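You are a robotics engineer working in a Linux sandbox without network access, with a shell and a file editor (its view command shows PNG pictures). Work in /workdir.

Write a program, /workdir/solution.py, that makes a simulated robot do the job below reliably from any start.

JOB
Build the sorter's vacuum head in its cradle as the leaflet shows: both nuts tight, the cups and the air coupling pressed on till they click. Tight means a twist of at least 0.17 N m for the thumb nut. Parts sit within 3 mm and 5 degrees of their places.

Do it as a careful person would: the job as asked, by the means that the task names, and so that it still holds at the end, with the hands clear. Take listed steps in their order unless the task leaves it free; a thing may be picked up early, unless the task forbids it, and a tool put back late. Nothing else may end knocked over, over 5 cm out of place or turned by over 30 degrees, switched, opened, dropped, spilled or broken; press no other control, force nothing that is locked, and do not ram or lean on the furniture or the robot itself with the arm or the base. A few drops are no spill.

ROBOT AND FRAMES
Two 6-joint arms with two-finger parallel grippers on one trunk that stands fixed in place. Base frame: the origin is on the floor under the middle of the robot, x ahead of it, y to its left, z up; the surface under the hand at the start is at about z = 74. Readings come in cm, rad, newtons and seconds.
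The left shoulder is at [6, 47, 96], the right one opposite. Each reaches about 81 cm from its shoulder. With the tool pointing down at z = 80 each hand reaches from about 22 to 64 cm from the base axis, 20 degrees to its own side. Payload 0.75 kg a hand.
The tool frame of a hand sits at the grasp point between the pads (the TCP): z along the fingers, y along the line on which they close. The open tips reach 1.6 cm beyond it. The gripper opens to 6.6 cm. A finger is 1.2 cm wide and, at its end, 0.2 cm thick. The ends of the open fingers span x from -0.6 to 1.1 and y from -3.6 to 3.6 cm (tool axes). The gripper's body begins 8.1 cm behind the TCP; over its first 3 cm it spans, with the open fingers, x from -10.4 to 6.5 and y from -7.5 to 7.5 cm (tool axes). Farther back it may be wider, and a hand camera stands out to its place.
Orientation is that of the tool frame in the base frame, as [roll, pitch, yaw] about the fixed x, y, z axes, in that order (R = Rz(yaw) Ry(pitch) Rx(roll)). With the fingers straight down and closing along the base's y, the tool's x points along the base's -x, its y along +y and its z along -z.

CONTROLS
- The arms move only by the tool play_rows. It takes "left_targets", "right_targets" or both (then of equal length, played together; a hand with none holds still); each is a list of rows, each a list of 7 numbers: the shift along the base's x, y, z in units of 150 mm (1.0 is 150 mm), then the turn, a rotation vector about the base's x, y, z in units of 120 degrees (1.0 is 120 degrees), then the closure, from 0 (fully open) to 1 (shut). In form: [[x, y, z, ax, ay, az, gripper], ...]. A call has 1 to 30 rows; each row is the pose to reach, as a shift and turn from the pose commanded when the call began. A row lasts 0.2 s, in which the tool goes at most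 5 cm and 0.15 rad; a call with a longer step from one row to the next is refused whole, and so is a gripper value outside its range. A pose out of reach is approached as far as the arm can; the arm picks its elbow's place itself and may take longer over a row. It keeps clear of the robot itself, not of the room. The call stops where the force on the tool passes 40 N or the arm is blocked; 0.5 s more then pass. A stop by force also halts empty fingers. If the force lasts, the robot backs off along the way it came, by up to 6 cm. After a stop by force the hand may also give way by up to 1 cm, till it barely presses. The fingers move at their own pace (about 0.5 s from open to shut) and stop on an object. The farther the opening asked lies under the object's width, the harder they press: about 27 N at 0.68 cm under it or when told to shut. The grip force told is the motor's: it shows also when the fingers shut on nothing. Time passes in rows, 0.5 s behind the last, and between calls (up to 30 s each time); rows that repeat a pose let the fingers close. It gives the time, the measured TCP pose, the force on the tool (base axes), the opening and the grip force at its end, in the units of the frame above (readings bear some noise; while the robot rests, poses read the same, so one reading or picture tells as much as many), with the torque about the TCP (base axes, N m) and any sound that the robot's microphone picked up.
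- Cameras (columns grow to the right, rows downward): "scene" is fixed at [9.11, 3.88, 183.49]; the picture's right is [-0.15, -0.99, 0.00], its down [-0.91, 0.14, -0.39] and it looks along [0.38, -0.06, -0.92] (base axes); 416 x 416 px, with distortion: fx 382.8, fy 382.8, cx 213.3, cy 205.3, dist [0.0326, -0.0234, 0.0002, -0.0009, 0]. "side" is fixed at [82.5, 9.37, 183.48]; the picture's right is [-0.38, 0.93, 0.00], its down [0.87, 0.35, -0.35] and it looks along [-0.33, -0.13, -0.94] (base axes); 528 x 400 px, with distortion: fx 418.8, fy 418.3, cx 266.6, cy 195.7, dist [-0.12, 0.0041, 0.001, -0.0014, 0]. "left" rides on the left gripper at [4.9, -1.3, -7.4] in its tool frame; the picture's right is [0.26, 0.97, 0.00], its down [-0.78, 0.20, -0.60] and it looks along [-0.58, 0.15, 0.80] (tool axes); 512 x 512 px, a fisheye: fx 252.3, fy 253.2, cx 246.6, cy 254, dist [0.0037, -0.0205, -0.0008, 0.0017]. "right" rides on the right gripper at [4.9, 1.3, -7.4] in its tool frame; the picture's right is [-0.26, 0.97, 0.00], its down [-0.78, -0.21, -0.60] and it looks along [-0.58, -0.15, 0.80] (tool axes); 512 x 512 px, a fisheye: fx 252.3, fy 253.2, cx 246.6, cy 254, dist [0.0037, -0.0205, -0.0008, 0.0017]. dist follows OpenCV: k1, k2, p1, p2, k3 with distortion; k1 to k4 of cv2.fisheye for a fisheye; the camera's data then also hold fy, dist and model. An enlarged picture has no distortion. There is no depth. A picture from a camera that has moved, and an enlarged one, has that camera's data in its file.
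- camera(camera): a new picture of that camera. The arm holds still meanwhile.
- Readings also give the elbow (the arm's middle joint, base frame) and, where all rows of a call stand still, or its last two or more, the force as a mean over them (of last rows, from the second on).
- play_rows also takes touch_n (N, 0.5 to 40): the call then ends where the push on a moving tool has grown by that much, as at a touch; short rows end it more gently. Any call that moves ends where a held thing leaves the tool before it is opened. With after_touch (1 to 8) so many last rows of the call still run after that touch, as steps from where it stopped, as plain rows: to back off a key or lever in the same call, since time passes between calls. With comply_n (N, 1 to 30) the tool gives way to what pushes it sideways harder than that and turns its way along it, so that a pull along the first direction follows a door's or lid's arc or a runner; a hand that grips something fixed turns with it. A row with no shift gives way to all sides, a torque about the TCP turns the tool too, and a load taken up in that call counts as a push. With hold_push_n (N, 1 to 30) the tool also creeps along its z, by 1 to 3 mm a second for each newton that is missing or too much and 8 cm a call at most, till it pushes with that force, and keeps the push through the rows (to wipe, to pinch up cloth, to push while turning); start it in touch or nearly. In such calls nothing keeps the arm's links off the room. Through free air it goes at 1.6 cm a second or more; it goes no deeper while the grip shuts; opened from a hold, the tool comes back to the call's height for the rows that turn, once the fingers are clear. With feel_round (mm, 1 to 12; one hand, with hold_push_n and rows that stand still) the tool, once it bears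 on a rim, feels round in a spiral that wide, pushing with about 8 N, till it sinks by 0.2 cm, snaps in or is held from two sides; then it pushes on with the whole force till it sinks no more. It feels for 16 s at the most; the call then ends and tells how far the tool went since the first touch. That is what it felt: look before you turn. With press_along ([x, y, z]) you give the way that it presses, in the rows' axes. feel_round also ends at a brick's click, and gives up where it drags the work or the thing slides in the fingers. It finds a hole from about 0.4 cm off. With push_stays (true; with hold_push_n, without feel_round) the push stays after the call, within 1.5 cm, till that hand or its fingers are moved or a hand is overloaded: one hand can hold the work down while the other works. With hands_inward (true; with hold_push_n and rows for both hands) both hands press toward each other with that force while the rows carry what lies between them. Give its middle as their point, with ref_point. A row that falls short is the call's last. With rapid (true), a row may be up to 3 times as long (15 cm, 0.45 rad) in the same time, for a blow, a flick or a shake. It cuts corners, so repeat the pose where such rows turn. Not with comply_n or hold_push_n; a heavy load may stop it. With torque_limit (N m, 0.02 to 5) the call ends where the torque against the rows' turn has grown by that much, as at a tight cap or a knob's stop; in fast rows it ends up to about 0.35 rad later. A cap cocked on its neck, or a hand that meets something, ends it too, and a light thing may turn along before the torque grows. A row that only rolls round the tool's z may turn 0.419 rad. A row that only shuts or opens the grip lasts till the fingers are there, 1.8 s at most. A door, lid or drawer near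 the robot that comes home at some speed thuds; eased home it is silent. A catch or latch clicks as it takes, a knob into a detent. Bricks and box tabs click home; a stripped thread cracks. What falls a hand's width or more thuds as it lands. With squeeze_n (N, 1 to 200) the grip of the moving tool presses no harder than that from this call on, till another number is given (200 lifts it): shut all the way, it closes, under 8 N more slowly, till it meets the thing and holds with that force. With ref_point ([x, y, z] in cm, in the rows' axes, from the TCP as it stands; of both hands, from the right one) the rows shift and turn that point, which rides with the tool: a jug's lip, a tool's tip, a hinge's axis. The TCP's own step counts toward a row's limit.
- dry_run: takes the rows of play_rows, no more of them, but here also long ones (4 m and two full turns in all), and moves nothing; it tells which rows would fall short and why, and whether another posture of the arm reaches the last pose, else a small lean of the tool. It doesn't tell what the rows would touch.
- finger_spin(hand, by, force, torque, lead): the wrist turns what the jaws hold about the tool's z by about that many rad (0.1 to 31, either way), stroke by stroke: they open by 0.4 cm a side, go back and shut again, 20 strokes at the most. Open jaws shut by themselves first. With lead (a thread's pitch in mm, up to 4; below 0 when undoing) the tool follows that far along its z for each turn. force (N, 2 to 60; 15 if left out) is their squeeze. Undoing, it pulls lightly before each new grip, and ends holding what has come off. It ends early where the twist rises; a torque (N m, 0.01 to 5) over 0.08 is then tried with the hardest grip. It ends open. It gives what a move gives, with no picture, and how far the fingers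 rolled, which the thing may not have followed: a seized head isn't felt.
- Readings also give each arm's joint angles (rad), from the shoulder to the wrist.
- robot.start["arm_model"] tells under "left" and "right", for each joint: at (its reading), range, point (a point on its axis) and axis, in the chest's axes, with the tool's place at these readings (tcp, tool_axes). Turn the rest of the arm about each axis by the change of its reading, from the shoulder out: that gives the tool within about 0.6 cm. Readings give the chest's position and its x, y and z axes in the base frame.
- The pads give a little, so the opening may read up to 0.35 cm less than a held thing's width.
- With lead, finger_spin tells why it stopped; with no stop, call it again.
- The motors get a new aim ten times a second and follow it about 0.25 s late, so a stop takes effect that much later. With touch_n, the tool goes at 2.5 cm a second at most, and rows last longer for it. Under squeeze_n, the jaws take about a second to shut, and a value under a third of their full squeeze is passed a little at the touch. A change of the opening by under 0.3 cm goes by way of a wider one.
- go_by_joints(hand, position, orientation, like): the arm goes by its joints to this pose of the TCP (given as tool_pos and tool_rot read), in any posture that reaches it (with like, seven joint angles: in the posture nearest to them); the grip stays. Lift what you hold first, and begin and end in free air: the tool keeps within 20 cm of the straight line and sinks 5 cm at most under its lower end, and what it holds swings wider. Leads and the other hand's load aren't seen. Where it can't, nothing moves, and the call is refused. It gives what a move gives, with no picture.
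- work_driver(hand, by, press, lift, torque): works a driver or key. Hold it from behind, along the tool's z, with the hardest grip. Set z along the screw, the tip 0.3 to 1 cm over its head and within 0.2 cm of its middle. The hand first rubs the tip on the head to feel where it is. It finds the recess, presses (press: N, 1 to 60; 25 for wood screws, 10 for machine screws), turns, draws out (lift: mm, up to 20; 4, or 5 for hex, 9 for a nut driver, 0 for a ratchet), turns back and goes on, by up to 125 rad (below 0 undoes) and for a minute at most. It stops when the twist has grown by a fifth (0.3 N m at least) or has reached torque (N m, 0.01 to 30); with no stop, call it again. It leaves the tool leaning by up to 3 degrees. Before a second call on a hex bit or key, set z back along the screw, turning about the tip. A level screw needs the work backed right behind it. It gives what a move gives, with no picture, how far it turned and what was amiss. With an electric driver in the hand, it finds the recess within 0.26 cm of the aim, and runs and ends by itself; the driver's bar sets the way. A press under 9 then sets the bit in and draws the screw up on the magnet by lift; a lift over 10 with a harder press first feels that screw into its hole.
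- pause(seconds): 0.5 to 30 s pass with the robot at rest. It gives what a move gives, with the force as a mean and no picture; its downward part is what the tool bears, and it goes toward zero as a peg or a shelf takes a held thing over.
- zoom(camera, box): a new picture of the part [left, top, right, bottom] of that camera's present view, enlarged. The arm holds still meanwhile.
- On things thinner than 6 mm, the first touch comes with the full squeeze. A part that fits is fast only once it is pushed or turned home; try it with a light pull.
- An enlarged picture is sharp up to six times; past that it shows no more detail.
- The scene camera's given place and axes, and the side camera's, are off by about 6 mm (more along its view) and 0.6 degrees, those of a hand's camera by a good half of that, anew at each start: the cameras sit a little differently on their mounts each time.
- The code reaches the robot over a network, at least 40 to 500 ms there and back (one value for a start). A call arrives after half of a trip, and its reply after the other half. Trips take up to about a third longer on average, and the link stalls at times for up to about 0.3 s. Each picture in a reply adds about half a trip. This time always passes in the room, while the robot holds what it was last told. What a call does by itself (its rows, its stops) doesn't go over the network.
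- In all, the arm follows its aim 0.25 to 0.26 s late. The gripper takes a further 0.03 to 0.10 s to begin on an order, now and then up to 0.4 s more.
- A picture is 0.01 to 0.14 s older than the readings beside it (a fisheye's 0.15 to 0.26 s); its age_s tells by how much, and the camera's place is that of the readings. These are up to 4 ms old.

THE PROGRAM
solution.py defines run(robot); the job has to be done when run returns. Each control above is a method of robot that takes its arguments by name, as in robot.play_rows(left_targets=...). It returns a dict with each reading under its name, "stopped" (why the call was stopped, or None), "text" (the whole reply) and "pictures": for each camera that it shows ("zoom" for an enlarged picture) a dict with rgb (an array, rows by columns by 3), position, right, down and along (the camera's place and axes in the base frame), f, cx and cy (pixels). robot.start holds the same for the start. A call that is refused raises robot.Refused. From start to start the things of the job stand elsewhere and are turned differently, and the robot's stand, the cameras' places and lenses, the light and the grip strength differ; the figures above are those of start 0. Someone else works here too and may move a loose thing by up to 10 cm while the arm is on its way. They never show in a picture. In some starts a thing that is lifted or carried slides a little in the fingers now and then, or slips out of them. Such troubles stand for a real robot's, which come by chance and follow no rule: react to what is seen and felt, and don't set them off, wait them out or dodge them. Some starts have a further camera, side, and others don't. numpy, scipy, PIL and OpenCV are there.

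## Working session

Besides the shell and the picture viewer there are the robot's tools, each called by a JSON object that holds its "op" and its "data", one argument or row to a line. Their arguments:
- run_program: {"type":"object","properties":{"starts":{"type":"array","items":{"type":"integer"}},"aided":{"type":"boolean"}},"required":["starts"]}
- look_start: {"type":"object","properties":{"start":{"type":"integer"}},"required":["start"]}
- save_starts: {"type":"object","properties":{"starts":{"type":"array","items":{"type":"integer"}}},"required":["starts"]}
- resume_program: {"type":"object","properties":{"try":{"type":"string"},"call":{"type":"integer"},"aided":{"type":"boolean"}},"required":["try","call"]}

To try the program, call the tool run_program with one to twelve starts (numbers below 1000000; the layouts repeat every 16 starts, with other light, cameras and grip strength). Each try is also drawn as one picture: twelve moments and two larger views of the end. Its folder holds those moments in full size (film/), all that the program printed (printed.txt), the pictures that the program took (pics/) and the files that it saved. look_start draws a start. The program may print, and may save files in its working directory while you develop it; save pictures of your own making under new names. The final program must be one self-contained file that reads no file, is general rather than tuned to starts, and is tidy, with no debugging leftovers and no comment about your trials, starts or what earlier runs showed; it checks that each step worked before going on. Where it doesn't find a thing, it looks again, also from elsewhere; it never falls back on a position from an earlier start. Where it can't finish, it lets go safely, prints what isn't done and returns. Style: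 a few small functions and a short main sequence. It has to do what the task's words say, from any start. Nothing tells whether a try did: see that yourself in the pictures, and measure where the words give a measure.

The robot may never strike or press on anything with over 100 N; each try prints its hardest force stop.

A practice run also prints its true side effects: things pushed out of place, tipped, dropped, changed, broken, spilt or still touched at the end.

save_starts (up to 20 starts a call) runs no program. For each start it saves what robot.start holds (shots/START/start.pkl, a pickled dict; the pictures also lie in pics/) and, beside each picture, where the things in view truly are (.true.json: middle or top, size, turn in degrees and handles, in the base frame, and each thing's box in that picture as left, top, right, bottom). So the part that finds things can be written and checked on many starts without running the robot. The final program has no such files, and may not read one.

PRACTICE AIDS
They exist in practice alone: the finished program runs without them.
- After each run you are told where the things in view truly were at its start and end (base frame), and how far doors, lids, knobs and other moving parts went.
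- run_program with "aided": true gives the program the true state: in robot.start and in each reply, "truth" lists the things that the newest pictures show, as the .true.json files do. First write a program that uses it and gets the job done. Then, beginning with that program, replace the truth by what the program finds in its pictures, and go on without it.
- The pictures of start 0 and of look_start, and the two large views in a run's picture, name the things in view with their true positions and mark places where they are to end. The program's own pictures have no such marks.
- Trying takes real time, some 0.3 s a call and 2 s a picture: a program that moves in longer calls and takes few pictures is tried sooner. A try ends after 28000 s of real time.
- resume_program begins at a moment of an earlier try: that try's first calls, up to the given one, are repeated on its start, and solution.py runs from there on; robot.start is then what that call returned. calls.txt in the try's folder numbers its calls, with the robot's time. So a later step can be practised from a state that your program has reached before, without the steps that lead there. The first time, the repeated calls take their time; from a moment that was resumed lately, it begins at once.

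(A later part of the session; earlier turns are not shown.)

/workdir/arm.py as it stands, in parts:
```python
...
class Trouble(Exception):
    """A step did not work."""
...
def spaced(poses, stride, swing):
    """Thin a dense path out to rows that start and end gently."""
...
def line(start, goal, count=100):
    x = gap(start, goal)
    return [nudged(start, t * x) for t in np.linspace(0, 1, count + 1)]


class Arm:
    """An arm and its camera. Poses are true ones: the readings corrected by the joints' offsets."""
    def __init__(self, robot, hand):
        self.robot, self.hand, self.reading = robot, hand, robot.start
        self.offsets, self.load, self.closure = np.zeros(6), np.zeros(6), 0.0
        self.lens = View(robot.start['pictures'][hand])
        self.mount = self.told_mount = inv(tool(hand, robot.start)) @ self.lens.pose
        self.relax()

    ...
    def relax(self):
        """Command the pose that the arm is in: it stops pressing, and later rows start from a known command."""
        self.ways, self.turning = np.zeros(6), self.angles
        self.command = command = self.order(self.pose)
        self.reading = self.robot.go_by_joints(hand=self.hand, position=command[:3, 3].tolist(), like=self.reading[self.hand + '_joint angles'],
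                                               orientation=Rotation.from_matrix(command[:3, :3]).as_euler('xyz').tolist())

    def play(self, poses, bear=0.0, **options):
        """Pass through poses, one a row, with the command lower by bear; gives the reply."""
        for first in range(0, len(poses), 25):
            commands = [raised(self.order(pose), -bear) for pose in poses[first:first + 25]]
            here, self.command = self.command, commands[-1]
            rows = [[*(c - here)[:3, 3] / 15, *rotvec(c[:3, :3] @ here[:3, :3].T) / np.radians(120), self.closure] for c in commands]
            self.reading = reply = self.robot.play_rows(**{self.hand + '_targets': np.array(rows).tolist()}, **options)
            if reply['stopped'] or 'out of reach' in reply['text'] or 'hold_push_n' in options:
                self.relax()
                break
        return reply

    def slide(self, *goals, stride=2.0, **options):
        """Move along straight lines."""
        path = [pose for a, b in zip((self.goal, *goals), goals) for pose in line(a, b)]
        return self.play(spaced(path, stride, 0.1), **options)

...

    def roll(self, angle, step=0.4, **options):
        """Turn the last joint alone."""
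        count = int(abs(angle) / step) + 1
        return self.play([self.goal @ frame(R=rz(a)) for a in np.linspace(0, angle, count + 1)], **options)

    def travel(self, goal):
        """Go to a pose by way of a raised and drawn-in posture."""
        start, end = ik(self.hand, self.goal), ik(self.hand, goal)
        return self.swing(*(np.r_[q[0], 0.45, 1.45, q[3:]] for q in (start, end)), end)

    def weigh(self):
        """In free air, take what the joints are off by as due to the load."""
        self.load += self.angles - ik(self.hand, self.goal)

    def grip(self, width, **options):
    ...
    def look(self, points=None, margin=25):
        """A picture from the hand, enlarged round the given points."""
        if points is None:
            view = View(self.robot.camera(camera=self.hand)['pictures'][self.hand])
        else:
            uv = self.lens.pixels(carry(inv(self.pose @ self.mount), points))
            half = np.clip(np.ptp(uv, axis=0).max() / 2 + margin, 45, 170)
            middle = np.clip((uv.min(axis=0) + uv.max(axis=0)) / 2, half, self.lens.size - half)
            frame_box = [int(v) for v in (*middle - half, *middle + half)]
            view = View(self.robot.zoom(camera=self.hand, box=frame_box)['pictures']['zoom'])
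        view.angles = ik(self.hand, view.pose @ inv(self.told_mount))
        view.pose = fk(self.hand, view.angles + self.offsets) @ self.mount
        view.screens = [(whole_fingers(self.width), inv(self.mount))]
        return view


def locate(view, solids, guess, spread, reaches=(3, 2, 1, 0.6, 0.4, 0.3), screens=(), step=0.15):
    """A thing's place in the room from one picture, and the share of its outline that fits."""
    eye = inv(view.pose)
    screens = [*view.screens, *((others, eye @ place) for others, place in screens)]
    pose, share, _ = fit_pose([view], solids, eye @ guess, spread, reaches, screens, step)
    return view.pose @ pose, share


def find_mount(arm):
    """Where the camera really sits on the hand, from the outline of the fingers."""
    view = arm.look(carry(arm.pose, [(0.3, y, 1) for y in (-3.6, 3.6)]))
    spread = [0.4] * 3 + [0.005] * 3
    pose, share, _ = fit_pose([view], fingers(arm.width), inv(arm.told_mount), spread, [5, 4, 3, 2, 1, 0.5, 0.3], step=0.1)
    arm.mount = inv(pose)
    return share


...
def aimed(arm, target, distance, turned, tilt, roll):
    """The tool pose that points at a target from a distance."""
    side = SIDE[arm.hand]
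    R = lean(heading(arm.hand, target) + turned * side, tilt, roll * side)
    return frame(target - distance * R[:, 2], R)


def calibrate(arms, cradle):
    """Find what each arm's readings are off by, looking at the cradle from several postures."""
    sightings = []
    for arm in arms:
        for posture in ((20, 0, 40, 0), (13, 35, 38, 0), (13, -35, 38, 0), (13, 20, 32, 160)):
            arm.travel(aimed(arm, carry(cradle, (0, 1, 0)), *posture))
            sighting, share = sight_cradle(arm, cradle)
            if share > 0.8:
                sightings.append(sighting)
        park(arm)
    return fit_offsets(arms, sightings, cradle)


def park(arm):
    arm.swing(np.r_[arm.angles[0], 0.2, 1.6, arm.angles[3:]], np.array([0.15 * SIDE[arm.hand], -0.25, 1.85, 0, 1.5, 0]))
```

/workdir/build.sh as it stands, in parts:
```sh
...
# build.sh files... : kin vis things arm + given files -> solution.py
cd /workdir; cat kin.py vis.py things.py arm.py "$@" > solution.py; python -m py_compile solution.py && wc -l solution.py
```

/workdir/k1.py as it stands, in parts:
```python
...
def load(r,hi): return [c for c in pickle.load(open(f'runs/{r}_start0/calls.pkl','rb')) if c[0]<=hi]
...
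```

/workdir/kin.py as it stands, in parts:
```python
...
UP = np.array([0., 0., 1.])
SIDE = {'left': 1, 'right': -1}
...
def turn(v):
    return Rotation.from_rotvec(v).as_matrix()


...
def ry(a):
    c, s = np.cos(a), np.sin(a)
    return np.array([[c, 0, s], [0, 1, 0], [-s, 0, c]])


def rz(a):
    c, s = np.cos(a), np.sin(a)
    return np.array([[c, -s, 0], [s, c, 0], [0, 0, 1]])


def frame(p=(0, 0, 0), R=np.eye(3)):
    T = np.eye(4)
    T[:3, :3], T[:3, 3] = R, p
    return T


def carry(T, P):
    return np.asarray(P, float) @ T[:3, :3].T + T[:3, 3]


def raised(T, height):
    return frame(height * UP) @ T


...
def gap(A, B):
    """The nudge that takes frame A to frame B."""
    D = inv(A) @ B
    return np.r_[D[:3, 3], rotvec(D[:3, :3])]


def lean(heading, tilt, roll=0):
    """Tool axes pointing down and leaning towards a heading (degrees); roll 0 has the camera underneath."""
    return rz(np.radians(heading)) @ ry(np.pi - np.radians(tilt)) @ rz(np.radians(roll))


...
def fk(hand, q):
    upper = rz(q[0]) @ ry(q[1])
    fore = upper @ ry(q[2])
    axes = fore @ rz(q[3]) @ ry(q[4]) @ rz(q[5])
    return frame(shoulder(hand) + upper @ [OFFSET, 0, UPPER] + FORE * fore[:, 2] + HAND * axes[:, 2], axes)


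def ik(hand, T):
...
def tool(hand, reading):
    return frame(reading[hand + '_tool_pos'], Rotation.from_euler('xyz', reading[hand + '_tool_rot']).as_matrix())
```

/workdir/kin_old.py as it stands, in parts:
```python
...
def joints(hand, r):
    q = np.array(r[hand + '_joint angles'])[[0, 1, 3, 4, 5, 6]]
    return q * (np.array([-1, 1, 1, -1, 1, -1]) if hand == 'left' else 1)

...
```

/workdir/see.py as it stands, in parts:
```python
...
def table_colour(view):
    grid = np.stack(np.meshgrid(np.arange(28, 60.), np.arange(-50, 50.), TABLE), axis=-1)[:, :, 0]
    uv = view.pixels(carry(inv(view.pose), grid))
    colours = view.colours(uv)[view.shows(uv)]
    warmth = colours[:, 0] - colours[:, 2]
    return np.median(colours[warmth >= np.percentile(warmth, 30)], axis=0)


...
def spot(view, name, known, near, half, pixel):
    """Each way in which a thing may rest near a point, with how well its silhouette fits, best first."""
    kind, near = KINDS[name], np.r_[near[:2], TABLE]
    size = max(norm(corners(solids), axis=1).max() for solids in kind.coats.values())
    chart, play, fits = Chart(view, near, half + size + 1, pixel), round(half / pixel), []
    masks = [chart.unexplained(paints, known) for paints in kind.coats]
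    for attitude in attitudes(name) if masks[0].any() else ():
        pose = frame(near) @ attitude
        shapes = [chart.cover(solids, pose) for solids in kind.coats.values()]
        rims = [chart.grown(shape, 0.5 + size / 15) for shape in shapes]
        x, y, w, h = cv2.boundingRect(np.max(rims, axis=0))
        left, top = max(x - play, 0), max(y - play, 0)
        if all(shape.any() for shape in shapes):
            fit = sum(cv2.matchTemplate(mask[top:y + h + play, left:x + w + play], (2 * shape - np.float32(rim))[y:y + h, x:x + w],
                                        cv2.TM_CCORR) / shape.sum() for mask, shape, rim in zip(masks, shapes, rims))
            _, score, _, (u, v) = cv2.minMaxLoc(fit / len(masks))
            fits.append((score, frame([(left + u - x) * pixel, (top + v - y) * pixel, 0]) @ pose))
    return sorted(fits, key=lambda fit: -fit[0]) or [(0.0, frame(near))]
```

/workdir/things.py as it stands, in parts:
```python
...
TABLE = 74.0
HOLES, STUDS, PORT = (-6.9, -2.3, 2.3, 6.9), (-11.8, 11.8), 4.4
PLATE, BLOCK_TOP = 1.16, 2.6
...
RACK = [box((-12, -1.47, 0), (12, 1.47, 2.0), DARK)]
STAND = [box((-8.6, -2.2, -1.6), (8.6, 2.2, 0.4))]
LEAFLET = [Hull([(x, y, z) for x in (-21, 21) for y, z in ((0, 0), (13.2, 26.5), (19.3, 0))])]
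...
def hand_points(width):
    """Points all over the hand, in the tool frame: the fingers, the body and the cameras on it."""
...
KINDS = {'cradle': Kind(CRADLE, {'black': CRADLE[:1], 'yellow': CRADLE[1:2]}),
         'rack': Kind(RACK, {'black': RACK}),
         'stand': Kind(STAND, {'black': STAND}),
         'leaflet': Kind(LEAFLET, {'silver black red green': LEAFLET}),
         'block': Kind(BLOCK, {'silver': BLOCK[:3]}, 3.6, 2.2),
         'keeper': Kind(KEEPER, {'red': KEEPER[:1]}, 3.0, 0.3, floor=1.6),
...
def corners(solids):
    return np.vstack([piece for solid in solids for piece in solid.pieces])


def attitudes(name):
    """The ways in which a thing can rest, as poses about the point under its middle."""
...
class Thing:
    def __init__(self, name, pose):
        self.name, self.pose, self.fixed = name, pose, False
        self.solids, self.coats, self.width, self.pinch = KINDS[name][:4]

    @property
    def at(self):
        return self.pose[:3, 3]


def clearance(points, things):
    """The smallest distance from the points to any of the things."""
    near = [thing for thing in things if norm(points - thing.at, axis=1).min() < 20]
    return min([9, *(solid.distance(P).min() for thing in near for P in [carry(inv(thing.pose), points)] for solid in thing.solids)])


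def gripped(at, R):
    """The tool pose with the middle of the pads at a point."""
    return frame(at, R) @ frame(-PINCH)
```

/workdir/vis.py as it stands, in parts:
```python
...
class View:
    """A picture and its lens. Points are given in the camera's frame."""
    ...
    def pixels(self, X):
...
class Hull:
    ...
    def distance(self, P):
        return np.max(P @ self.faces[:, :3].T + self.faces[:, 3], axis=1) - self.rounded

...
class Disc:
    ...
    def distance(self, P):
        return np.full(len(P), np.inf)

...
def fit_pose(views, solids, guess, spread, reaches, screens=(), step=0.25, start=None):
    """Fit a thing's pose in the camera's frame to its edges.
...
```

```bash
cd /workdir && export OMP_NUM_THREADS=1 OPENBLAS_NUM_THREADS=1; python - <<'E'
s=open('things.py').read()
s=s.replace("{'silver black red green': LEAFLET}","{'silver black': LEAFLET}").replace("(8.6, 2.2, 0.4))]","(8.6, 2.2, -1.0))]")
s=s.replace('''    near = [thing for thing in things if norm(points - thing.at, axis=1).min() < 20]
    return min([9, *(solid.distance(P).min() for thing in near for P in [carry(inv(thing.pose), points)] for solid in thing.solids)])''',
'''    least = 20.0
    for thing in things:
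        P = carry(inv(thing.pose), points)
        P = P[norm(P - np.clip(P, *thing.limits), axis=1) < least]
        least = min([least, *(solid.distance(P).min() for solid in thing.solids)]) if len(P) else least
    return least''')
s=s.replace('''        self.solids, self.coats, self.width, self.pinch = KINDS[name][:4]
''','''        self.solids, self.coats, self.width, self.pinch = KINDS[name][:4]
        self.round = KINDS[name].slant is not None
        self.limits = corners(self.solids).min(axis=0), corners(self.solids).max(axis=0)
        self.points = np.array(list(itertools.product(*(np.linspace(a, b, int(b - a) // 2 + 2) for a, b in zip(*self.limits)))))
''')
s=s.replace('''        return self.pose[:3, 3]
''','''        return self.pose[:3, 3]

    @property
    def middle(self):
        return carry(self.pose, corners(self.solids).mean(axis=0))
''')
open('things.py','w').write(s)

s=open('see.py').read()
s=s.replace("            fits.append((score, frame(","            fits.append((score - 0.12 * (attitude[2, 2] < 0.9), frame(")
s+='''

def square(near, half):
    return np.array([(near[0] + x, near[1] + y, TABLE) for x in (-half, half) for y in (-half, half)])


class Camera:
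    """shift corrects the place that the camera is said to have."""

    def __init__(self, robot, name):
        self.robot, self.name, self.lens = robot, name, View(robot.start['pictures'][name])
        self.pose, self.shift, self.table = self.lens.pose, np.zeros(3), table_colour(self.lens)

    def look(self, points=None, margin=25):
        """A picture, enlarged round the given points."""
        if points is None:
            view = View(self.robot.camera(camera=self.name)['pictures'][self.name])
        else:
            uv = self.lens.pixels(carry(inv(self.pose), points))
            half = np.clip(np.ptp(uv, axis=0).max() / 2 + margin, 45, 170)
            middle = np.clip((uv.min(axis=0) + uv.max(axis=0)) / 2, half, self.lens.size - half)
            view = View(self.robot.zoom(camera=self.name, box=[int(v) for v in (*middle - half, *middle + half)])['pictures']['zoom'])
        view.pose, view.table, view.screens = frame(self.shift) @ view.pose, self.table, []
        return view


def locate(view, solids, guess, spread, things=(), reaches=(3, 2, 1, 0.6, 0.4, 0.3), step=0.1):
    """A thing's place in the room from its edges in one picture, and the share of its outline that fits."""
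    eye = inv(view.pose)
    screens = [*view.screens, *((thing.solids, eye @ thing.pose) for thing in things)]
    pose, share, _ = fit_pose([view], solids, eye @ guess, spread, reaches, screens, step)
    return view.pose @ pose, share


def find(name, sights, known):
    """The best fit for a thing in any sight: a picture with the middle and half the side of the square to search."""
    large = KINDS[name].slant is None
    pixel = 0.5 if large else 0.2
    fits = [(*spot(view, name, known, near, half, pixel)[0], view) for view, near, half in sights]
    _, pose, view = max(fits, key=lambda fit: fit[0])
    score, pose = spot(view, name, known, pose[:3, 3] if large else Thing(name, pose).middle, 2, pixel / 2)[0]
    return Thing(name, pose), score
'''
open('see.py','w').write(s)

s=open('arm.py').read()
s=s.replace('''        self.lens = View(robot.start['pictures'][hand])
        self.mount = self.told_mount = inv(tool(hand, robot.start)) @ self.lens.pose
''','''        self.camera, self.sounds = Camera(robot, hand), ''
        self.mount = self.told_mount = inv(tool(hand, robot.start)) @ self.camera.pose
''')
s=s.replace('''            if reply['stopped'] or 'out of reach' in reply['text'] or 'hold_push_n' in options:
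                self.relax()
                break
        return reply
''','''            self.sounds += str(reply.get('heard', ''))
            stopped = reply['stopped'] or 'out of reach' in reply['text'] and 'out of reach'
            if stopped or 'hold_push_n' in options:
                self.relax()
                break
        return stopped

    def follow(self, path, stride):
        stopped = self.play(spaced(path, stride, 0.1))
        if stopped:
            raise Trouble(f'the {self.hand} arm did not get there: {stopped}')
''').replace("with the command lower by bear; gives the reply.","with the command lower by bear; gives the reason if it was stopped.")
a=s.index("    def slide("); b=s.index("    def roll(")
s=s[:a]+'''    def slide(self, goal, stride=2.0):
        """Move along a straight line."""
        self.follow(line(self.goal, goal), stride)

    def swing(self, *postures):
        """Move by the joints."""
        starts = (ik(self.hand, self.goal), *postures)
        self.follow([fk(self.hand, q) for a, b in zip(starts, postures) for q in np.linspace(a, b, 200)], 2.6)

    def lower(self, goal):
        """Come down to a pose, taking out the joints' lag on the way."""
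        self.slide(raised(goal, min(1.2, (self.goal - goal)[2, 3] / 2)))
        self.weigh()
        self.slide(goal, stride=1.0)

'''+s[b:]
a=s.index("    def travel("); b=s.index("    def weigh(")
s=s[:a]+'''    def travel(self, goal, things, load=(), margin=2.5):
        """Go to a pose, no higher and no further drawn in than the things in the way ask for."""
        points = np.array([*hand_points(self.width), *load])
        start, end = ik(self.hand, self.goal), ik(self.hand, goal)

        def room(q):
            P = carry(fk(self.hand, q), points)
            return min(clearance(P, things), P[:, 2].min() - TABLE)

        def drawn(q, up, back):
            return np.r_[ik(self.hand, frame(rz(q[0]) @ [-back, 0, up]) @ fk(self.hand, q))[:3], q[3:]]

        margin = min(margin, room(start) - 0.3, room(end) - 0.3)
        for detour in ((0, 0), (3, 0.5), (3, 5), (6, 1.5), (6, 10), (10, 4), (10, 15), (20, 12)):
            stops = [start, drawn(start, *detour), drawn(end, *detour), end]
            if all(room(q) > margin for a, b, n in zip(stops, stops[1:], (5, 18, 5)) for q in np.linspace(a, b, n)):
                break
        self.swing(*stops[1:])

    def park(self, things):
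        home = fk(self.hand, [0.45 * SIDE[self.hand], -0.7, 2.15, 0, 1.6, 0])
        if norm(gap(self.goal, home)) > 2:
            self.travel(home, things, margin=6)

'''+s[b:]
s=s.replace('''        self.load += self.angles - ik(self.hand, self.goal)
''','''        self.load = np.clip(self.load + self.angles - ik(self.hand, self.goal), -0.08, 0.08)
''')
a=s.index("        if points is None:\n            view = View(self.robot.camera(camera=self.hand)"); b=s.index("        view.angles = ik(")
s=s[:a]+'''        self.camera.pose = self.pose @ self.mount
        view = self.camera.look(points, margin)
'''+s[b:]
a=s.index("def locate("); b=s.index("def find_mount(")
s=s[:a]+s[b:]
s=s.replace("arm.travel(aimed(arm, carry(cradle, (0, 1, 0)), *posture))","arm.travel(aimed(arm, carry(cradle, (0, 1, 0)), *posture), [], margin=12)").replace("        park(arm)\n","        arm.park([])\n")
s=s[:s.index("\n\ndef park(arm)")]
open('arm.py','w').write(s)
E
cat > plan.py <<'E'


# ---------------------------------------------------------------- choosing grasps and routes

HOVER = 5.0
Leg = collections.namedtuple('Leg', 'cost arm grasp source target')


def grasps(part):
    """Tool poses in a part's frame."""
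    if part.round:
        return [gripped(part.pinch * UP, lean(0, tilt)) for tilt in range(-180, 180, 5)]
    offset, tilt = {'block': (-0.6, 40), 'keeper': (-7.5, 33)}[part.name]
    return [gripped((offset, 0, part.pinch), lean(0, tilt, 180)),
            *(gripped(part.pinch * UP, lean(0, tilt, roll)) for tilt in (-15, 0, 15) for roll in (0, 180))]


def stances(part, pose):
    """The frames of a resting part that a grasp may refer to; the fingers close along their y."""
    if not part.round:
        turns = [0, np.pi] if part.name == 'keeper' else [0]
    elif abs(pose[2, 2]) > 0.7:
        turns = np.radians(np.arange(0, 360, 10)) + np.arctan2(pose[0, 1], pose[0, 0])
    else:
        turns = np.array([0, np.pi]) + np.arctan2(pose[2, 1], pose[2, 0])
    return [pose @ frame(R=rz(a)) for a in turns]


def strain(arm, pose):
    """How awkward a tool pose is for an arm."""
    tilt = np.arccos(np.clip(-pose[2, 2], -1, 1))
    if tilt > 1.0 or not (arm.reaches(pose, 0.01) and arm.reaches(raised(pose, HOVER))):
        return np.inf
    q = np.abs(ik(arm.hand, pose) - arm.offsets)
    return 0.5 * tilt + 0.15 * q[3] + 0.08 * q[5] + 10 * max(q[1] - 1.14, 0) + 2 * max(0.45 - q[4], 0) + 2 * max(q[5] - 2.6, 0)


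def holds(arms, part, pose, things, play):
    """For each arm and grasp that suits a part at a pose: the cost, and the best stance."""
    points, frames, found = hand_points(part.width + play), stances(part, pose), {}
    for arm, (index, grasp) in itertools.product(arms, enumerate(grasps(part))):
        best = np.inf
        for cost, stance in sorted(((strain(arm, stance @ grasp), stance) for stance in frames), key=lambda option: option[0]):
            if cost >= best:
                break
            P = carry(stance @ grasp, points)
            room = min(clearance(P, things), (P[:, 2] - TABLE + 1.5 * (points[:, 2] > -1) - 0.3).min(), 1.2)
            if room > 0 and cost + 1.2 - room < best:
                best = cost + 1.2 - room
                found[arm, index] = best, stance
    return found


def rests(part, things):
    """Poses on free stretches of the table where a part can be put down to be taken anew."""
    size = norm(part.points, axis=1).max()
    for anchor in ((39, 0), (42, -28), (42, 28)):
        spots = [np.array([anchor[0] + x, anchor[1] + y, TABLE]) for x in range(-6, 7, 3) for y in range(-12, 13, 3)]
        at = max(spots, key=lambda p: min(clearance(p[None] + UP, things), size + 3) - 0.15 * norm(p[:2] - anchor))
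        for attitude in attitudes(part.name)[::2 if part.round else 10]:
            pose = frame(at) @ attitude
            pose = raised(pose, TABLE - carry(pose, corners(part.solids))[:, 2].min())
            if clearance(carry(pose, part.points), things) > 1.5:
                yield pose


def easiest(part, sources, targets, after=0.0):
    """The cheapest leg between two sets of holds."""
    arm, index = key = min(sources.keys() & targets.keys(), key=lambda k: sources[k][0] + targets[k][0], default=(None, 0))
    if arm is None:
        return Leg(np.inf, None, None, None, None)
    return Leg(sources[key][0] + targets[key][0] + 1.5 + after, arm, index, sources[key][1], targets[key][1])


def route(arms, parts, goal, things):
    """Choose one of the parts and the first leg of its way to a goal; tell also whether that leg ends there."""
    def others(part):
        return [thing for thing in things if thing is not part]

    sources = {part: holds(arms, part, part.pose, others(part), 1.4) for part in parts}
    targets = holds(arms, parts[0], goal, [thing for thing in things if thing not in parts], 0.8)
    options = [(part, easiest(part, sources[part], targets), True) for part in parts]
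    if min(leg.cost for _, leg, _ in options) > 4.5:
        stops = [holds(arms, parts[0], pose, others(parts[0]), 1.4) for pose in rests(parts[0], others(parts[0]))]
        costs = [easiest(parts[0], stop, targets).cost for stop in stops]
        costs = [min(cost, *(easiest(parts[0], stop, *onward).cost for onward in zip(stops, costs))) for stop, cost in zip(stops, costs)]
        options += [(part, easiest(part, sources[part], *onward), False) for part in parts for onward in zip(stops, costs)]
    part, leg, last = min(options, key=lambda option: option[1].cost)
    if leg.cost == np.inf:
        raise Trouble(f'no way to take the {part.name} to its place')
    return part, leg._replace(grasp=grasps(part)[leg.grasp]), last
E
cat > p1.py <<'E'
from dev import *
for _m in ('see','arm','plan'): exec(open('/workdir/%s.py'%_m).read())
import json
class FA:
    def __init__(s,h): s.hand=h; s.offsets=np.zeros(6)
    reaches=Arm.reaches
NM={'air coupling':'coupling','suction cup':'cup','thumb nut':'nut','brass stem':'stem','manifold block':'block','keeper plate':'keeper'}
LF=[(75.5,-.8,-81),(75.5,5.5,-84),(72.8,-3.3,-78),(74.3,-3.1,-87),(73.3,1.2,-90),(76.1,.1,-90),(76.2,4.6,-69),(74,9.5,-90),(76.8,-3.4,-87),(73.8,7.9,-96),(69.4,6.3,-93),(74.6,-2.1,-99),(71.5,-12.3,-81),(68.7,-13.6,-84),(72,3.9,-93),(71.9,10.3,-90)]
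Y=rz(-np.pi/2)
def world(st):
    th={}
    for f in glob.glob(f'shots/{st}/pics/*.true.json'):
        for t in json.load(open(f))['things']: th[(t['name'],tuple(t['centre']))]=t
    T=[Thing('cradle',frame((57,0,74),Y)),Thing('rack',frame((63,-32,74),Y)),Thing('stand',frame((63,33,75.6),Y)),Thing('leaflet',frame((*LF[st][:2],74),rz(np.radians(LF[st][2]))))]
    for t in th.values():
        n=NM.get(t['name']); x,y,z=t['centre']; R=rz(np.radians(t['yaw']))
        if n=='block': T.append(Thing(n,frame(np.array([x,y,74])-2*R[:,1],R)))
        elif n=='coupling' and z<75.5: T.append(Thing(n,frame((x,y+2.15,74.9),rz(-np.pi/2)@ry(np.pi/2))))
        elif n: T.append(Thing(n,frame((x,y,74+KINDS[n].floor),R)))
    return T
arms=[FA('left'),FA('right')]
def tl(T): return np.degrees(np.arccos(-T[2,2]))
if __name__=='__main__':
  for st in map(int,sys.argv[1:]):
    T=world(st); seat=frame((57,0,74+PLATE),Y); out='S%d'%st; t0=time.time()
    for name,at in [('block',None),('coupling',(0,PORT,1.45))]+[('stem',(x,0,.8)) for x in HOLES]+[('keeper',(0,0,2.6))]+[('nut',(x,0,3.7)) for x in STUDS]+[('cup',(x,0,5.4)) for x in HOLES]:
        goal=seat@frame((0,-1.8,0),turn([np.radians(7),0,0]))@frame((0,1.8,0)) if at is None else seat@frame(at)
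        out+=' |'+name[:2]
        for k in range(4):
            parts=[t for t in T if t.name==name and not t.fixed]
            try: part,leg,last=route(arms,parts,goal,T)
            except Trouble as e: out+=' FAIL'; part=parts[0]; break
            out+=' %s%.0f%s%.0f(%.1f)'%(leg.arm.hand[0],np.degrees(np.arctan2(leg.grasp[0,2],-leg.grasp[2,2]))*(1 if leg.grasp[1,1]>0 else -1),'>' if last else '~',tl(leg.target@leg.grasp),leg.cost)
            part.pose=leg.target
            if last: break
        part.pose=seat if at is None else goal; part.fixed=True
    print(out,'%.0fs'%(time.time()-t0))
E
(python p1.py 0 1 2 3 4 5 6 7 > /tmp/a.txt 2>&1 &) ; python p1.py 8 9 10 11 12 13 14 15 > /tmp/b.txt 2>&1; sleep 15; cat /tmp/a.txt /tmp/b.txt
```

```text
S8 |bl FAIL |co r45>45(2.9) |st r50>50(2.9) |st r35>35(2.3) |st r25>25(2.0) |st r20>20(1.9) |ke l-33>33(4.2) |nu r0~0(3.2) l10>10(1.7) |nu r15>15(1.8) |cu l25>25(1.9) |cu r35>35(2.4) |cu r-30>30(2.3) |cu r45>45(2.8) 10s
S9 |bl FAIL |co r45>45(2.9) |st r50>50(2.9) |st r35>35(2.3) |st r25>25(2.0) |st r20>20(1.9) |ke l-33>33(4.2) |nu r0~0(3.2) l10>10(1.7) |nu r20>20(1.9) |cu l20>20(1.9) |cu r35>35(2.3) |cu r25>25(2.3) |cu r-20>20(2.1) 9s
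S10 |bl FAIL |co r45>45(2.9) |st r50>50(2.9) |st r35>35(2.3) |st r25>25(2.0) |st r20>20(1.9) |ke l-33>33(4.2) |nu l20>20(1.9) |nu r45>45(3.1) |cu l20>20(1.9) |cu r35>35(2.3) |cu r25>25(2.2) |cu r20>20(2.1) 7s
S11 |bl FAIL |co l45>45(2.8) |st r50>50(2.9) |st r35>35(2.3) |st r25>25(2.0) |st r20>20(1.9) |ke l-33>33(4.2) |nu r0~0(3.2) l10>10(1.7) |nu r35>35(2.2) |cu l20>20(1.9) |cu r35>35(2.3) |cu r25>25(2.2) |cu r20>20(2.0) 10s
S12 |bl FAIL |co r45>45(2.9) |st r50>50(2.9) |st r35>35(2.3) |st r25>25(2.0) |st r20>20(1.9) |ke l-33>33(4.2) |nu l30>30(2.1) |nu r10>10(1.7) |cu r50>50(2.8) |cu r35>35(2.2) |cu r25>25(2.3) |cu r-20>20(2.1) 7s
Traceback (most recent call last):
  File "/workdir/p1.py", line 31, in <module>
    try: part,leg,last=route(arms,parts,goal,T)
                       ~~~~~^^^^^^^^^^^^^^^^^^^
  File "<string>", line 81, in route
IndexError: list index out of range
```

```bash
cd /workdir && export OMP_NUM_THREADS=1 OPENBLAS_NUM_THREADS=1; cat /tmp/a.txt; cat > p2.py <<'E'
from p1 import *
T=world(0); seat=frame((57,0,74+PLATE),Y); B=[t for t in T if t.name=='block'][0]; g=grasps(B)[0]; a=arms[0]; O=[t for t in T if t is not B]
for r in (4,5,6,7,8,10):
    goal=seat@frame((0,-1.8,0),turn([np.radians(r),0,0]))@frame((0,1.8,0)); P=carry(goal@g,hand_points(4.4))
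    print(r,ik('left',goal@g),ik('left',raised(goal@g,5))[1:3],strain(a,goal@g),[(t.name,round(clearance(P,[t]),2)) for t in O if clearance(P,[t])<2])
for yaw in range(-180,180,20):
    R=rz(np.radians(yaw)); print(yaw,ik('left',frame((42,28,74),R)@g),strain(a,frame((42,28,74),R)@g))
K=[t for t in T if t.name=='keeper'][0]; g=grasps(K)[0]
for G in (K.pose@g,seat@frame((0,0,2.6))@g): print(ik('left',G),strain(a,G),clearance(carry(G,hand_points(4.4)),[T[2],Thing('block',seat)]))
E
python p2.py
```

```text
4 [-0.581  1.236  0.567 -0.662  0.973 -1.846] [1.15 0.57] inf [('cradle', np.float64(-0.0))]
5 [-0.584  1.214  0.612 -0.667  0.941 -1.823] [1.128 0.614] inf [('cradle', np.float64(-0.01))]
6 [-0.587  1.194  0.652 -0.671  0.91  -1.801] [1.108 0.654] inf [('cradle', np.float64(-0.03))]
7 [-0.59   1.176  0.689 -0.676  0.88  -1.78 ] [1.09  0.691] 0.9556719891628975 [('cradle', np.float64(-0.04))]
8 [-0.593  1.159  0.724 -0.681  0.852 -1.759] [1.073 0.726] 0.7899861374581363 [('cradle', np.float64(-0.03))]
10 [-0.599  1.129  0.786 -0.692  0.796 -1.719] [1.042 0.788] 0.5993286640982052 [('cradle', np.float64(-0.05))]
-180 [-0.361  0.981  1.139 -0.23   1.684 -0.308] 0.4082535948368035
-160 [-0.277  0.905  1.298 -0.387  1.538 -0.493] 0.446451312261722
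-140 [-0.205  0.812  1.499 -0.544  1.346 -0.637] 0.4816330363051783
-120 [-0.151  0.712  1.719 -0.724  1.129 -0.737] 0.5166152903066343
-100 [-0.125  0.615  1.939 -0.959  0.902 -0.783] 0.5555113677545787
-80 [-0.144  0.53   2.143 -1.305  0.685 -0.744] 0.6043568961800115
-60 [-0.224  0.467  2.309 -1.848  0.512 -0.565] 0.6714004874515108
-40 [-0.372  0.432  2.41  -2.617  0.423 -0.232] inf
-20 [-0.559  0.428  2.42   2.803  0.415  0.15 ] inf
0 [-0.721  0.457  2.337  1.998  0.485  0.503] 0.6890375840748266
20 [-0.816  0.515  2.183  1.403  0.642  0.719] 0.6171022814608215
40 [-0.846  0.595  1.986  1.022  0.853  0.784] 0.565033736912899
60 [-0.829  0.69   1.767  0.769  1.08   0.753] 0.5245742297832872
80 [-0.78   0.79   1.546  0.58   1.3    0.663] 0.4891406174829041
100 [-0.711  0.886  1.339  0.42   1.499  0.527] 0.4542868225815356
120 [-0.629  0.967  1.169  0.265  1.657  0.351] 0.4169086669698993
140 [-0.541  1.017  1.064  0.103  1.752  0.139] 0.3755960711737257
160 [-0.45   1.022  1.053 -0.066  1.762 -0.09 ] 0.36617705952653695
[ 0.091  1.094  0.858 -0.597  1.302 -1.283] 0.4802612369909958 0.568917745143338
[-0.499  1.097  0.774 -0.584  1.051 -1.83 ] 0.5219077923375691 0.4000000000000028
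```

```bash
cd /workdir && export OMP_NUM_THREADS=1 OPENBLAS_NUM_THREADS=1; sed -i "s/BLOCK\[:3\]}, 3.6, 2.2)/BLOCK[:3]}, 3.6, 2.3)/" things.py; sed -i "s/'block': (-0.6, 40)/'block': (-0.6, 44)/" plan.py; python p2.py | head -6; python - <<'E'
import pickle
s=pickle.load(open('shots/0/start.pkl','rb')); m=s['arm_model']['left']
print([j['range'] for j in (m['joints'] if 'joints' in m else m)])
E
sed -i "s/    for t in th.values():/    for y in (-23,-27.5,-32,-36.5): th[('brass stem',(63.,y,77.3))]=dict(name='brass stem',centre=(63.,y,77.3),yaw=0)\n    for t in th.values():/; s/np.radians(7),0,0/np.radians(4),0,0/" p1.py
python p1.py 0 1 2 3 4 5 6 7 > /tmp/a.txt 2>&1 & python p1.py 8 9 10 11 12 13 14 15 > /tmp/b.txt 2>&1; wait; cat /tmp/a.txt /tmp/b.txt | sed 's/|st r50>50(2.9) |st r35>35(2.3) |st r25>25(2.0) |st r20>20(1.9) |ke l-33>33(4.2)/../'
```

```text
4 [-0.565  1.213  0.646 -0.776  0.927 -1.739] [1.121 0.659] inf [('cradle', np.float64(0.1))]
5 [-0.568  1.195  0.682 -0.783  0.899 -1.714] [1.104 0.694] inf [('cradle', np.float64(0.09))]
6 [-0.57   1.178  0.716 -0.79   0.873 -1.69 ] [1.087 0.727] 1.0236374429207358 [('cradle', np.float64(0.08))]
7 [-0.573  1.163  0.747 -0.797  0.847 -1.666] [1.072 0.758] 0.8706668664008088 [('cradle', np.float64(0.06))]
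8 [-0.576  1.149  0.777 -0.805  0.822 -1.642] [1.057 0.787] 0.727640880458748 [('cradle', np.float64(0.05))]
10 [-0.582  1.122  0.832 -0.823  0.773 -1.595] [1.03  0.842] 0.6427897938221564 [('cradle', np.float64(0.03))]
S0 |bl FAIL |co r45>45(2.9) .. |nu l10>10(1.8) |nu r30>30(2.1) |cu l25>25(2.0) |cu r35>35(2.3) |cu r25>25(2.1) |cu r20>20(2.0) 8s
S1 |bl FAIL |co r-45>45(3.0) .. |nu l30>30(2.1) |nu r10>10(1.7) |cu l40>40(2.6) |cu r35>35(2.2) |cu r35>35(2.2) |cu r20>20(1.9) 7s
S2 |bl FAIL |co r45>45(2.9) .. |nu r0~0(3.2) l10>10(1.7) |nu r10>10(1.7) |cu l20>20(1.9) |cu r35>35(2.4) |cu r-30>30(2.3) |cu r-20>20(2.1) 11s
S3 |bl FAIL |co r45>45(2.9) .. |nu r0~0(3.2) l10>10(1.7) |nu r10>10(1.7) |cu l20>20(1.9) |cu r40>40(2.3) |cu r30>30(2.2) |cu r20>20(2.0) 10s
S4 |bl FAIL |co r45>45(2.9) .. |nu r0~0(3.2) l10>10(1.7) |nu r10>10(1.7) |cu l20>20(1.9) |cu r35>35(2.4) |cu r-30>30(2.3) |cu r20>20(2.6) 12s
S5 |bl FAIL |co r45>45(2.9) .. |nu l45>45(3.6) |nu r10>10(1.7) |cu l30>30(2.0) |cu r35>35(2.4) |cu r-30>30(2.3) |cu r20>20(2.0) 9s
S6 |bl FAIL |co r90~0(4.5) r55>55(2.9) .. |nu r0~0(3.2) l10>10(1.7) |nu r35>35(2.3) |cu r50>50(2.8) |cu r35>35(2.2) |cu r25>25(2.2) |cu r-20>20(2.1) 16s
S7 |bl FAIL |co r45>45(2.9) .. |nu l40>40(3.0) |nu r10>10(1.7) |cu r50>50(2.8) |cu r35>35(2.2) |cu r-30>30(2.3) |cu r30>30(3.0) 7s
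S8 |bl FAIL |co r45>45(2.9) .. |nu r0~0(3.2) l10>10(1.7) |nu r15>15(1.8) |cu l25>25(1.9) |cu r35>35(2.4) |cu r-30>30(2.3) |cu r45>45(2.8) 9s
S9 |bl FAIL |co r45>45(2.9) .. |nu r0~0(3.2) l10>10(1.7) |nu r20>20(1.9) |cu l20>20(1.9) |cu r35>35(2.3) |cu r25>25(2.3) |cu r-20>20(2.1) 11s
S10 |bl FAIL |co r45>45(2.9) .. |nu l20>20(1.9) |nu r45>45(3.1) |cu l20>20(1.9) |cu r35>35(2.3) |cu r25>25(2.2) |cu r20>20(2.1) 8s
S11 |bl FAIL |co l45>45(2.8) .. |nu r0~0(3.2) l10>10(1.7) |nu r35>35(2.2) |cu l20>20(1.9) |cu r35>35(2.3) |cu r25>25(2.2) |cu r20>20(2.0) 9s
S12 |bl FAIL |co r45>45(2.9) .. |nu l30>30(2.1) |nu r10>10(1.7) |cu r50>50(2.8) |cu r35>35(2.2) |cu r25>25(2.3) |cu r-20>20(2.1) 8s
S13 |bl FAIL |co l45>45(2.8) .. |nu r0~0(3.2) l10>10(1.7) |nu r10>10(1.7) |cu r50>50(2.7) |cu r35>35(2.4) |cu r25>25(2.2) |cu r-20>20(2.1) 14s
S14 |bl FAIL |co l45>45(2.8) .. |nu l45>45(2.8) |nu r10>10(1.7) |cu l20>20(1.9) |cu r35>35(2.4) |cu r-30>30(2.3) |cu r25>25(3.4) 8s
S15 |bl FAIL |co r45>45(2.9) .. |nu l10>10(1.7) |nu r10>10(1.7) |cu l35>35(2.2) |cu r35>35(2.1) |cu r-30>30(2.3) |cu r-35>35(3.6) 7sTraceback (most recent call last):
  File "<stdin>", line 3, in <module>
TypeError: string indices must be integers, not 'str'
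```

```bash
cd /workdir && python - <<'E'
import pickle
s=pickle.load(open('shots/0/start.pkl','rb')); m=s['arm_model']['left']
print(m.keys()); print({k:v for k,v in m.items() if k in('range','at')} or m)
E
grep -h "roll\|over t\|down t\|^up\|open" runs/009_start0/printed.txt | cut -c1-200 | head -20
```

```text
dict_keys(['at', 'range', 'point', 'axis', 'slides', 'tcp', 'tool_axes'])
{'at': [0.99728, 0.70913, 0.0, 0.84317, 0.00017, 1.60797, 0.99082], 'range': [[-3.05433, 3.05433], [-1.81514, 1.22173], [0.0, 0.0], [0.03491, 3.10669], [-3.05433, 3.05433], [-1.8326, 2.19911], [-3.05433, 3.05433]]}
hover t=87 [-0.10 0.12 -0.16 | -0.1 0.5 -0.0] F [-6.2, 1.8, 1.6] w 6.6 g 0.1  
down t=98 [-0.07 -0.03 -0.05 | -0.1 -0.0 -0.1] F [-7.1, 1.3, 2.9] w 4.5 g 0.1  
up t=101 [-0.24 0.23 -1.52 | 0.6 1.5 -0.1] F [3.6, -1.6, -8.4] w 3.57 g 26.7  
roll 6
over t=110 [-0.03 0.11 -0.66 | 0.2 0.3 -0.0] F [20.4, -11.8, -12.0] w 3.57 g 27.2  
over t=116 [-0.21 0.11 -0.49 | 0.3 0.7 0.1] F [13.4, -8.6, -15.4] w 3.57 g 27.3  
down t=118 [0.18 -0.11 1.15 | -0.4 -0.7 -0.2] F [10.4, -6.2, -11.5] w 3.57 g 26.8  
down t=119 [0.18 -0.15 1.43 | -1.0 -1.0 -0.1] F [1.4, -1.0, -9.1] w 3.57 g 27.0  
down t=121 [0.25 -0.12 1.56 | -0.7 -1.2 0.0] F [-0.5, 0.6, -3.7] w 3.57 g 26.6  
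open t=122 [0.31 -0.17 1.67 | -1.0 -1.0 0.3] F [-4.0, 2.5, -1.3] w 4.47 g 0.0  
up t=124 [0.04 0.01 5.08 | 0.0 0.5 0.4] F [0.7, -0.9, -4.0] w 4.47 g 0.0  
down t=142 [0.03 0.06 0.05 | 0.0 -0.1 -0.0] F [-12.4, -2.1, 2.4] w 4.17 g 0.1  
up t=145 [-0.34 0.03 -1.79 | -0.1 1.6 0.2] F [6.1, 0.4, -5.1] w 2.92 g 27.0  
up t=147 [0.11 -0.01 0.12 | -0.2 0.3 0.1] F [15.5, 1.5, -3.6] w 2.92 g 26.7  
```

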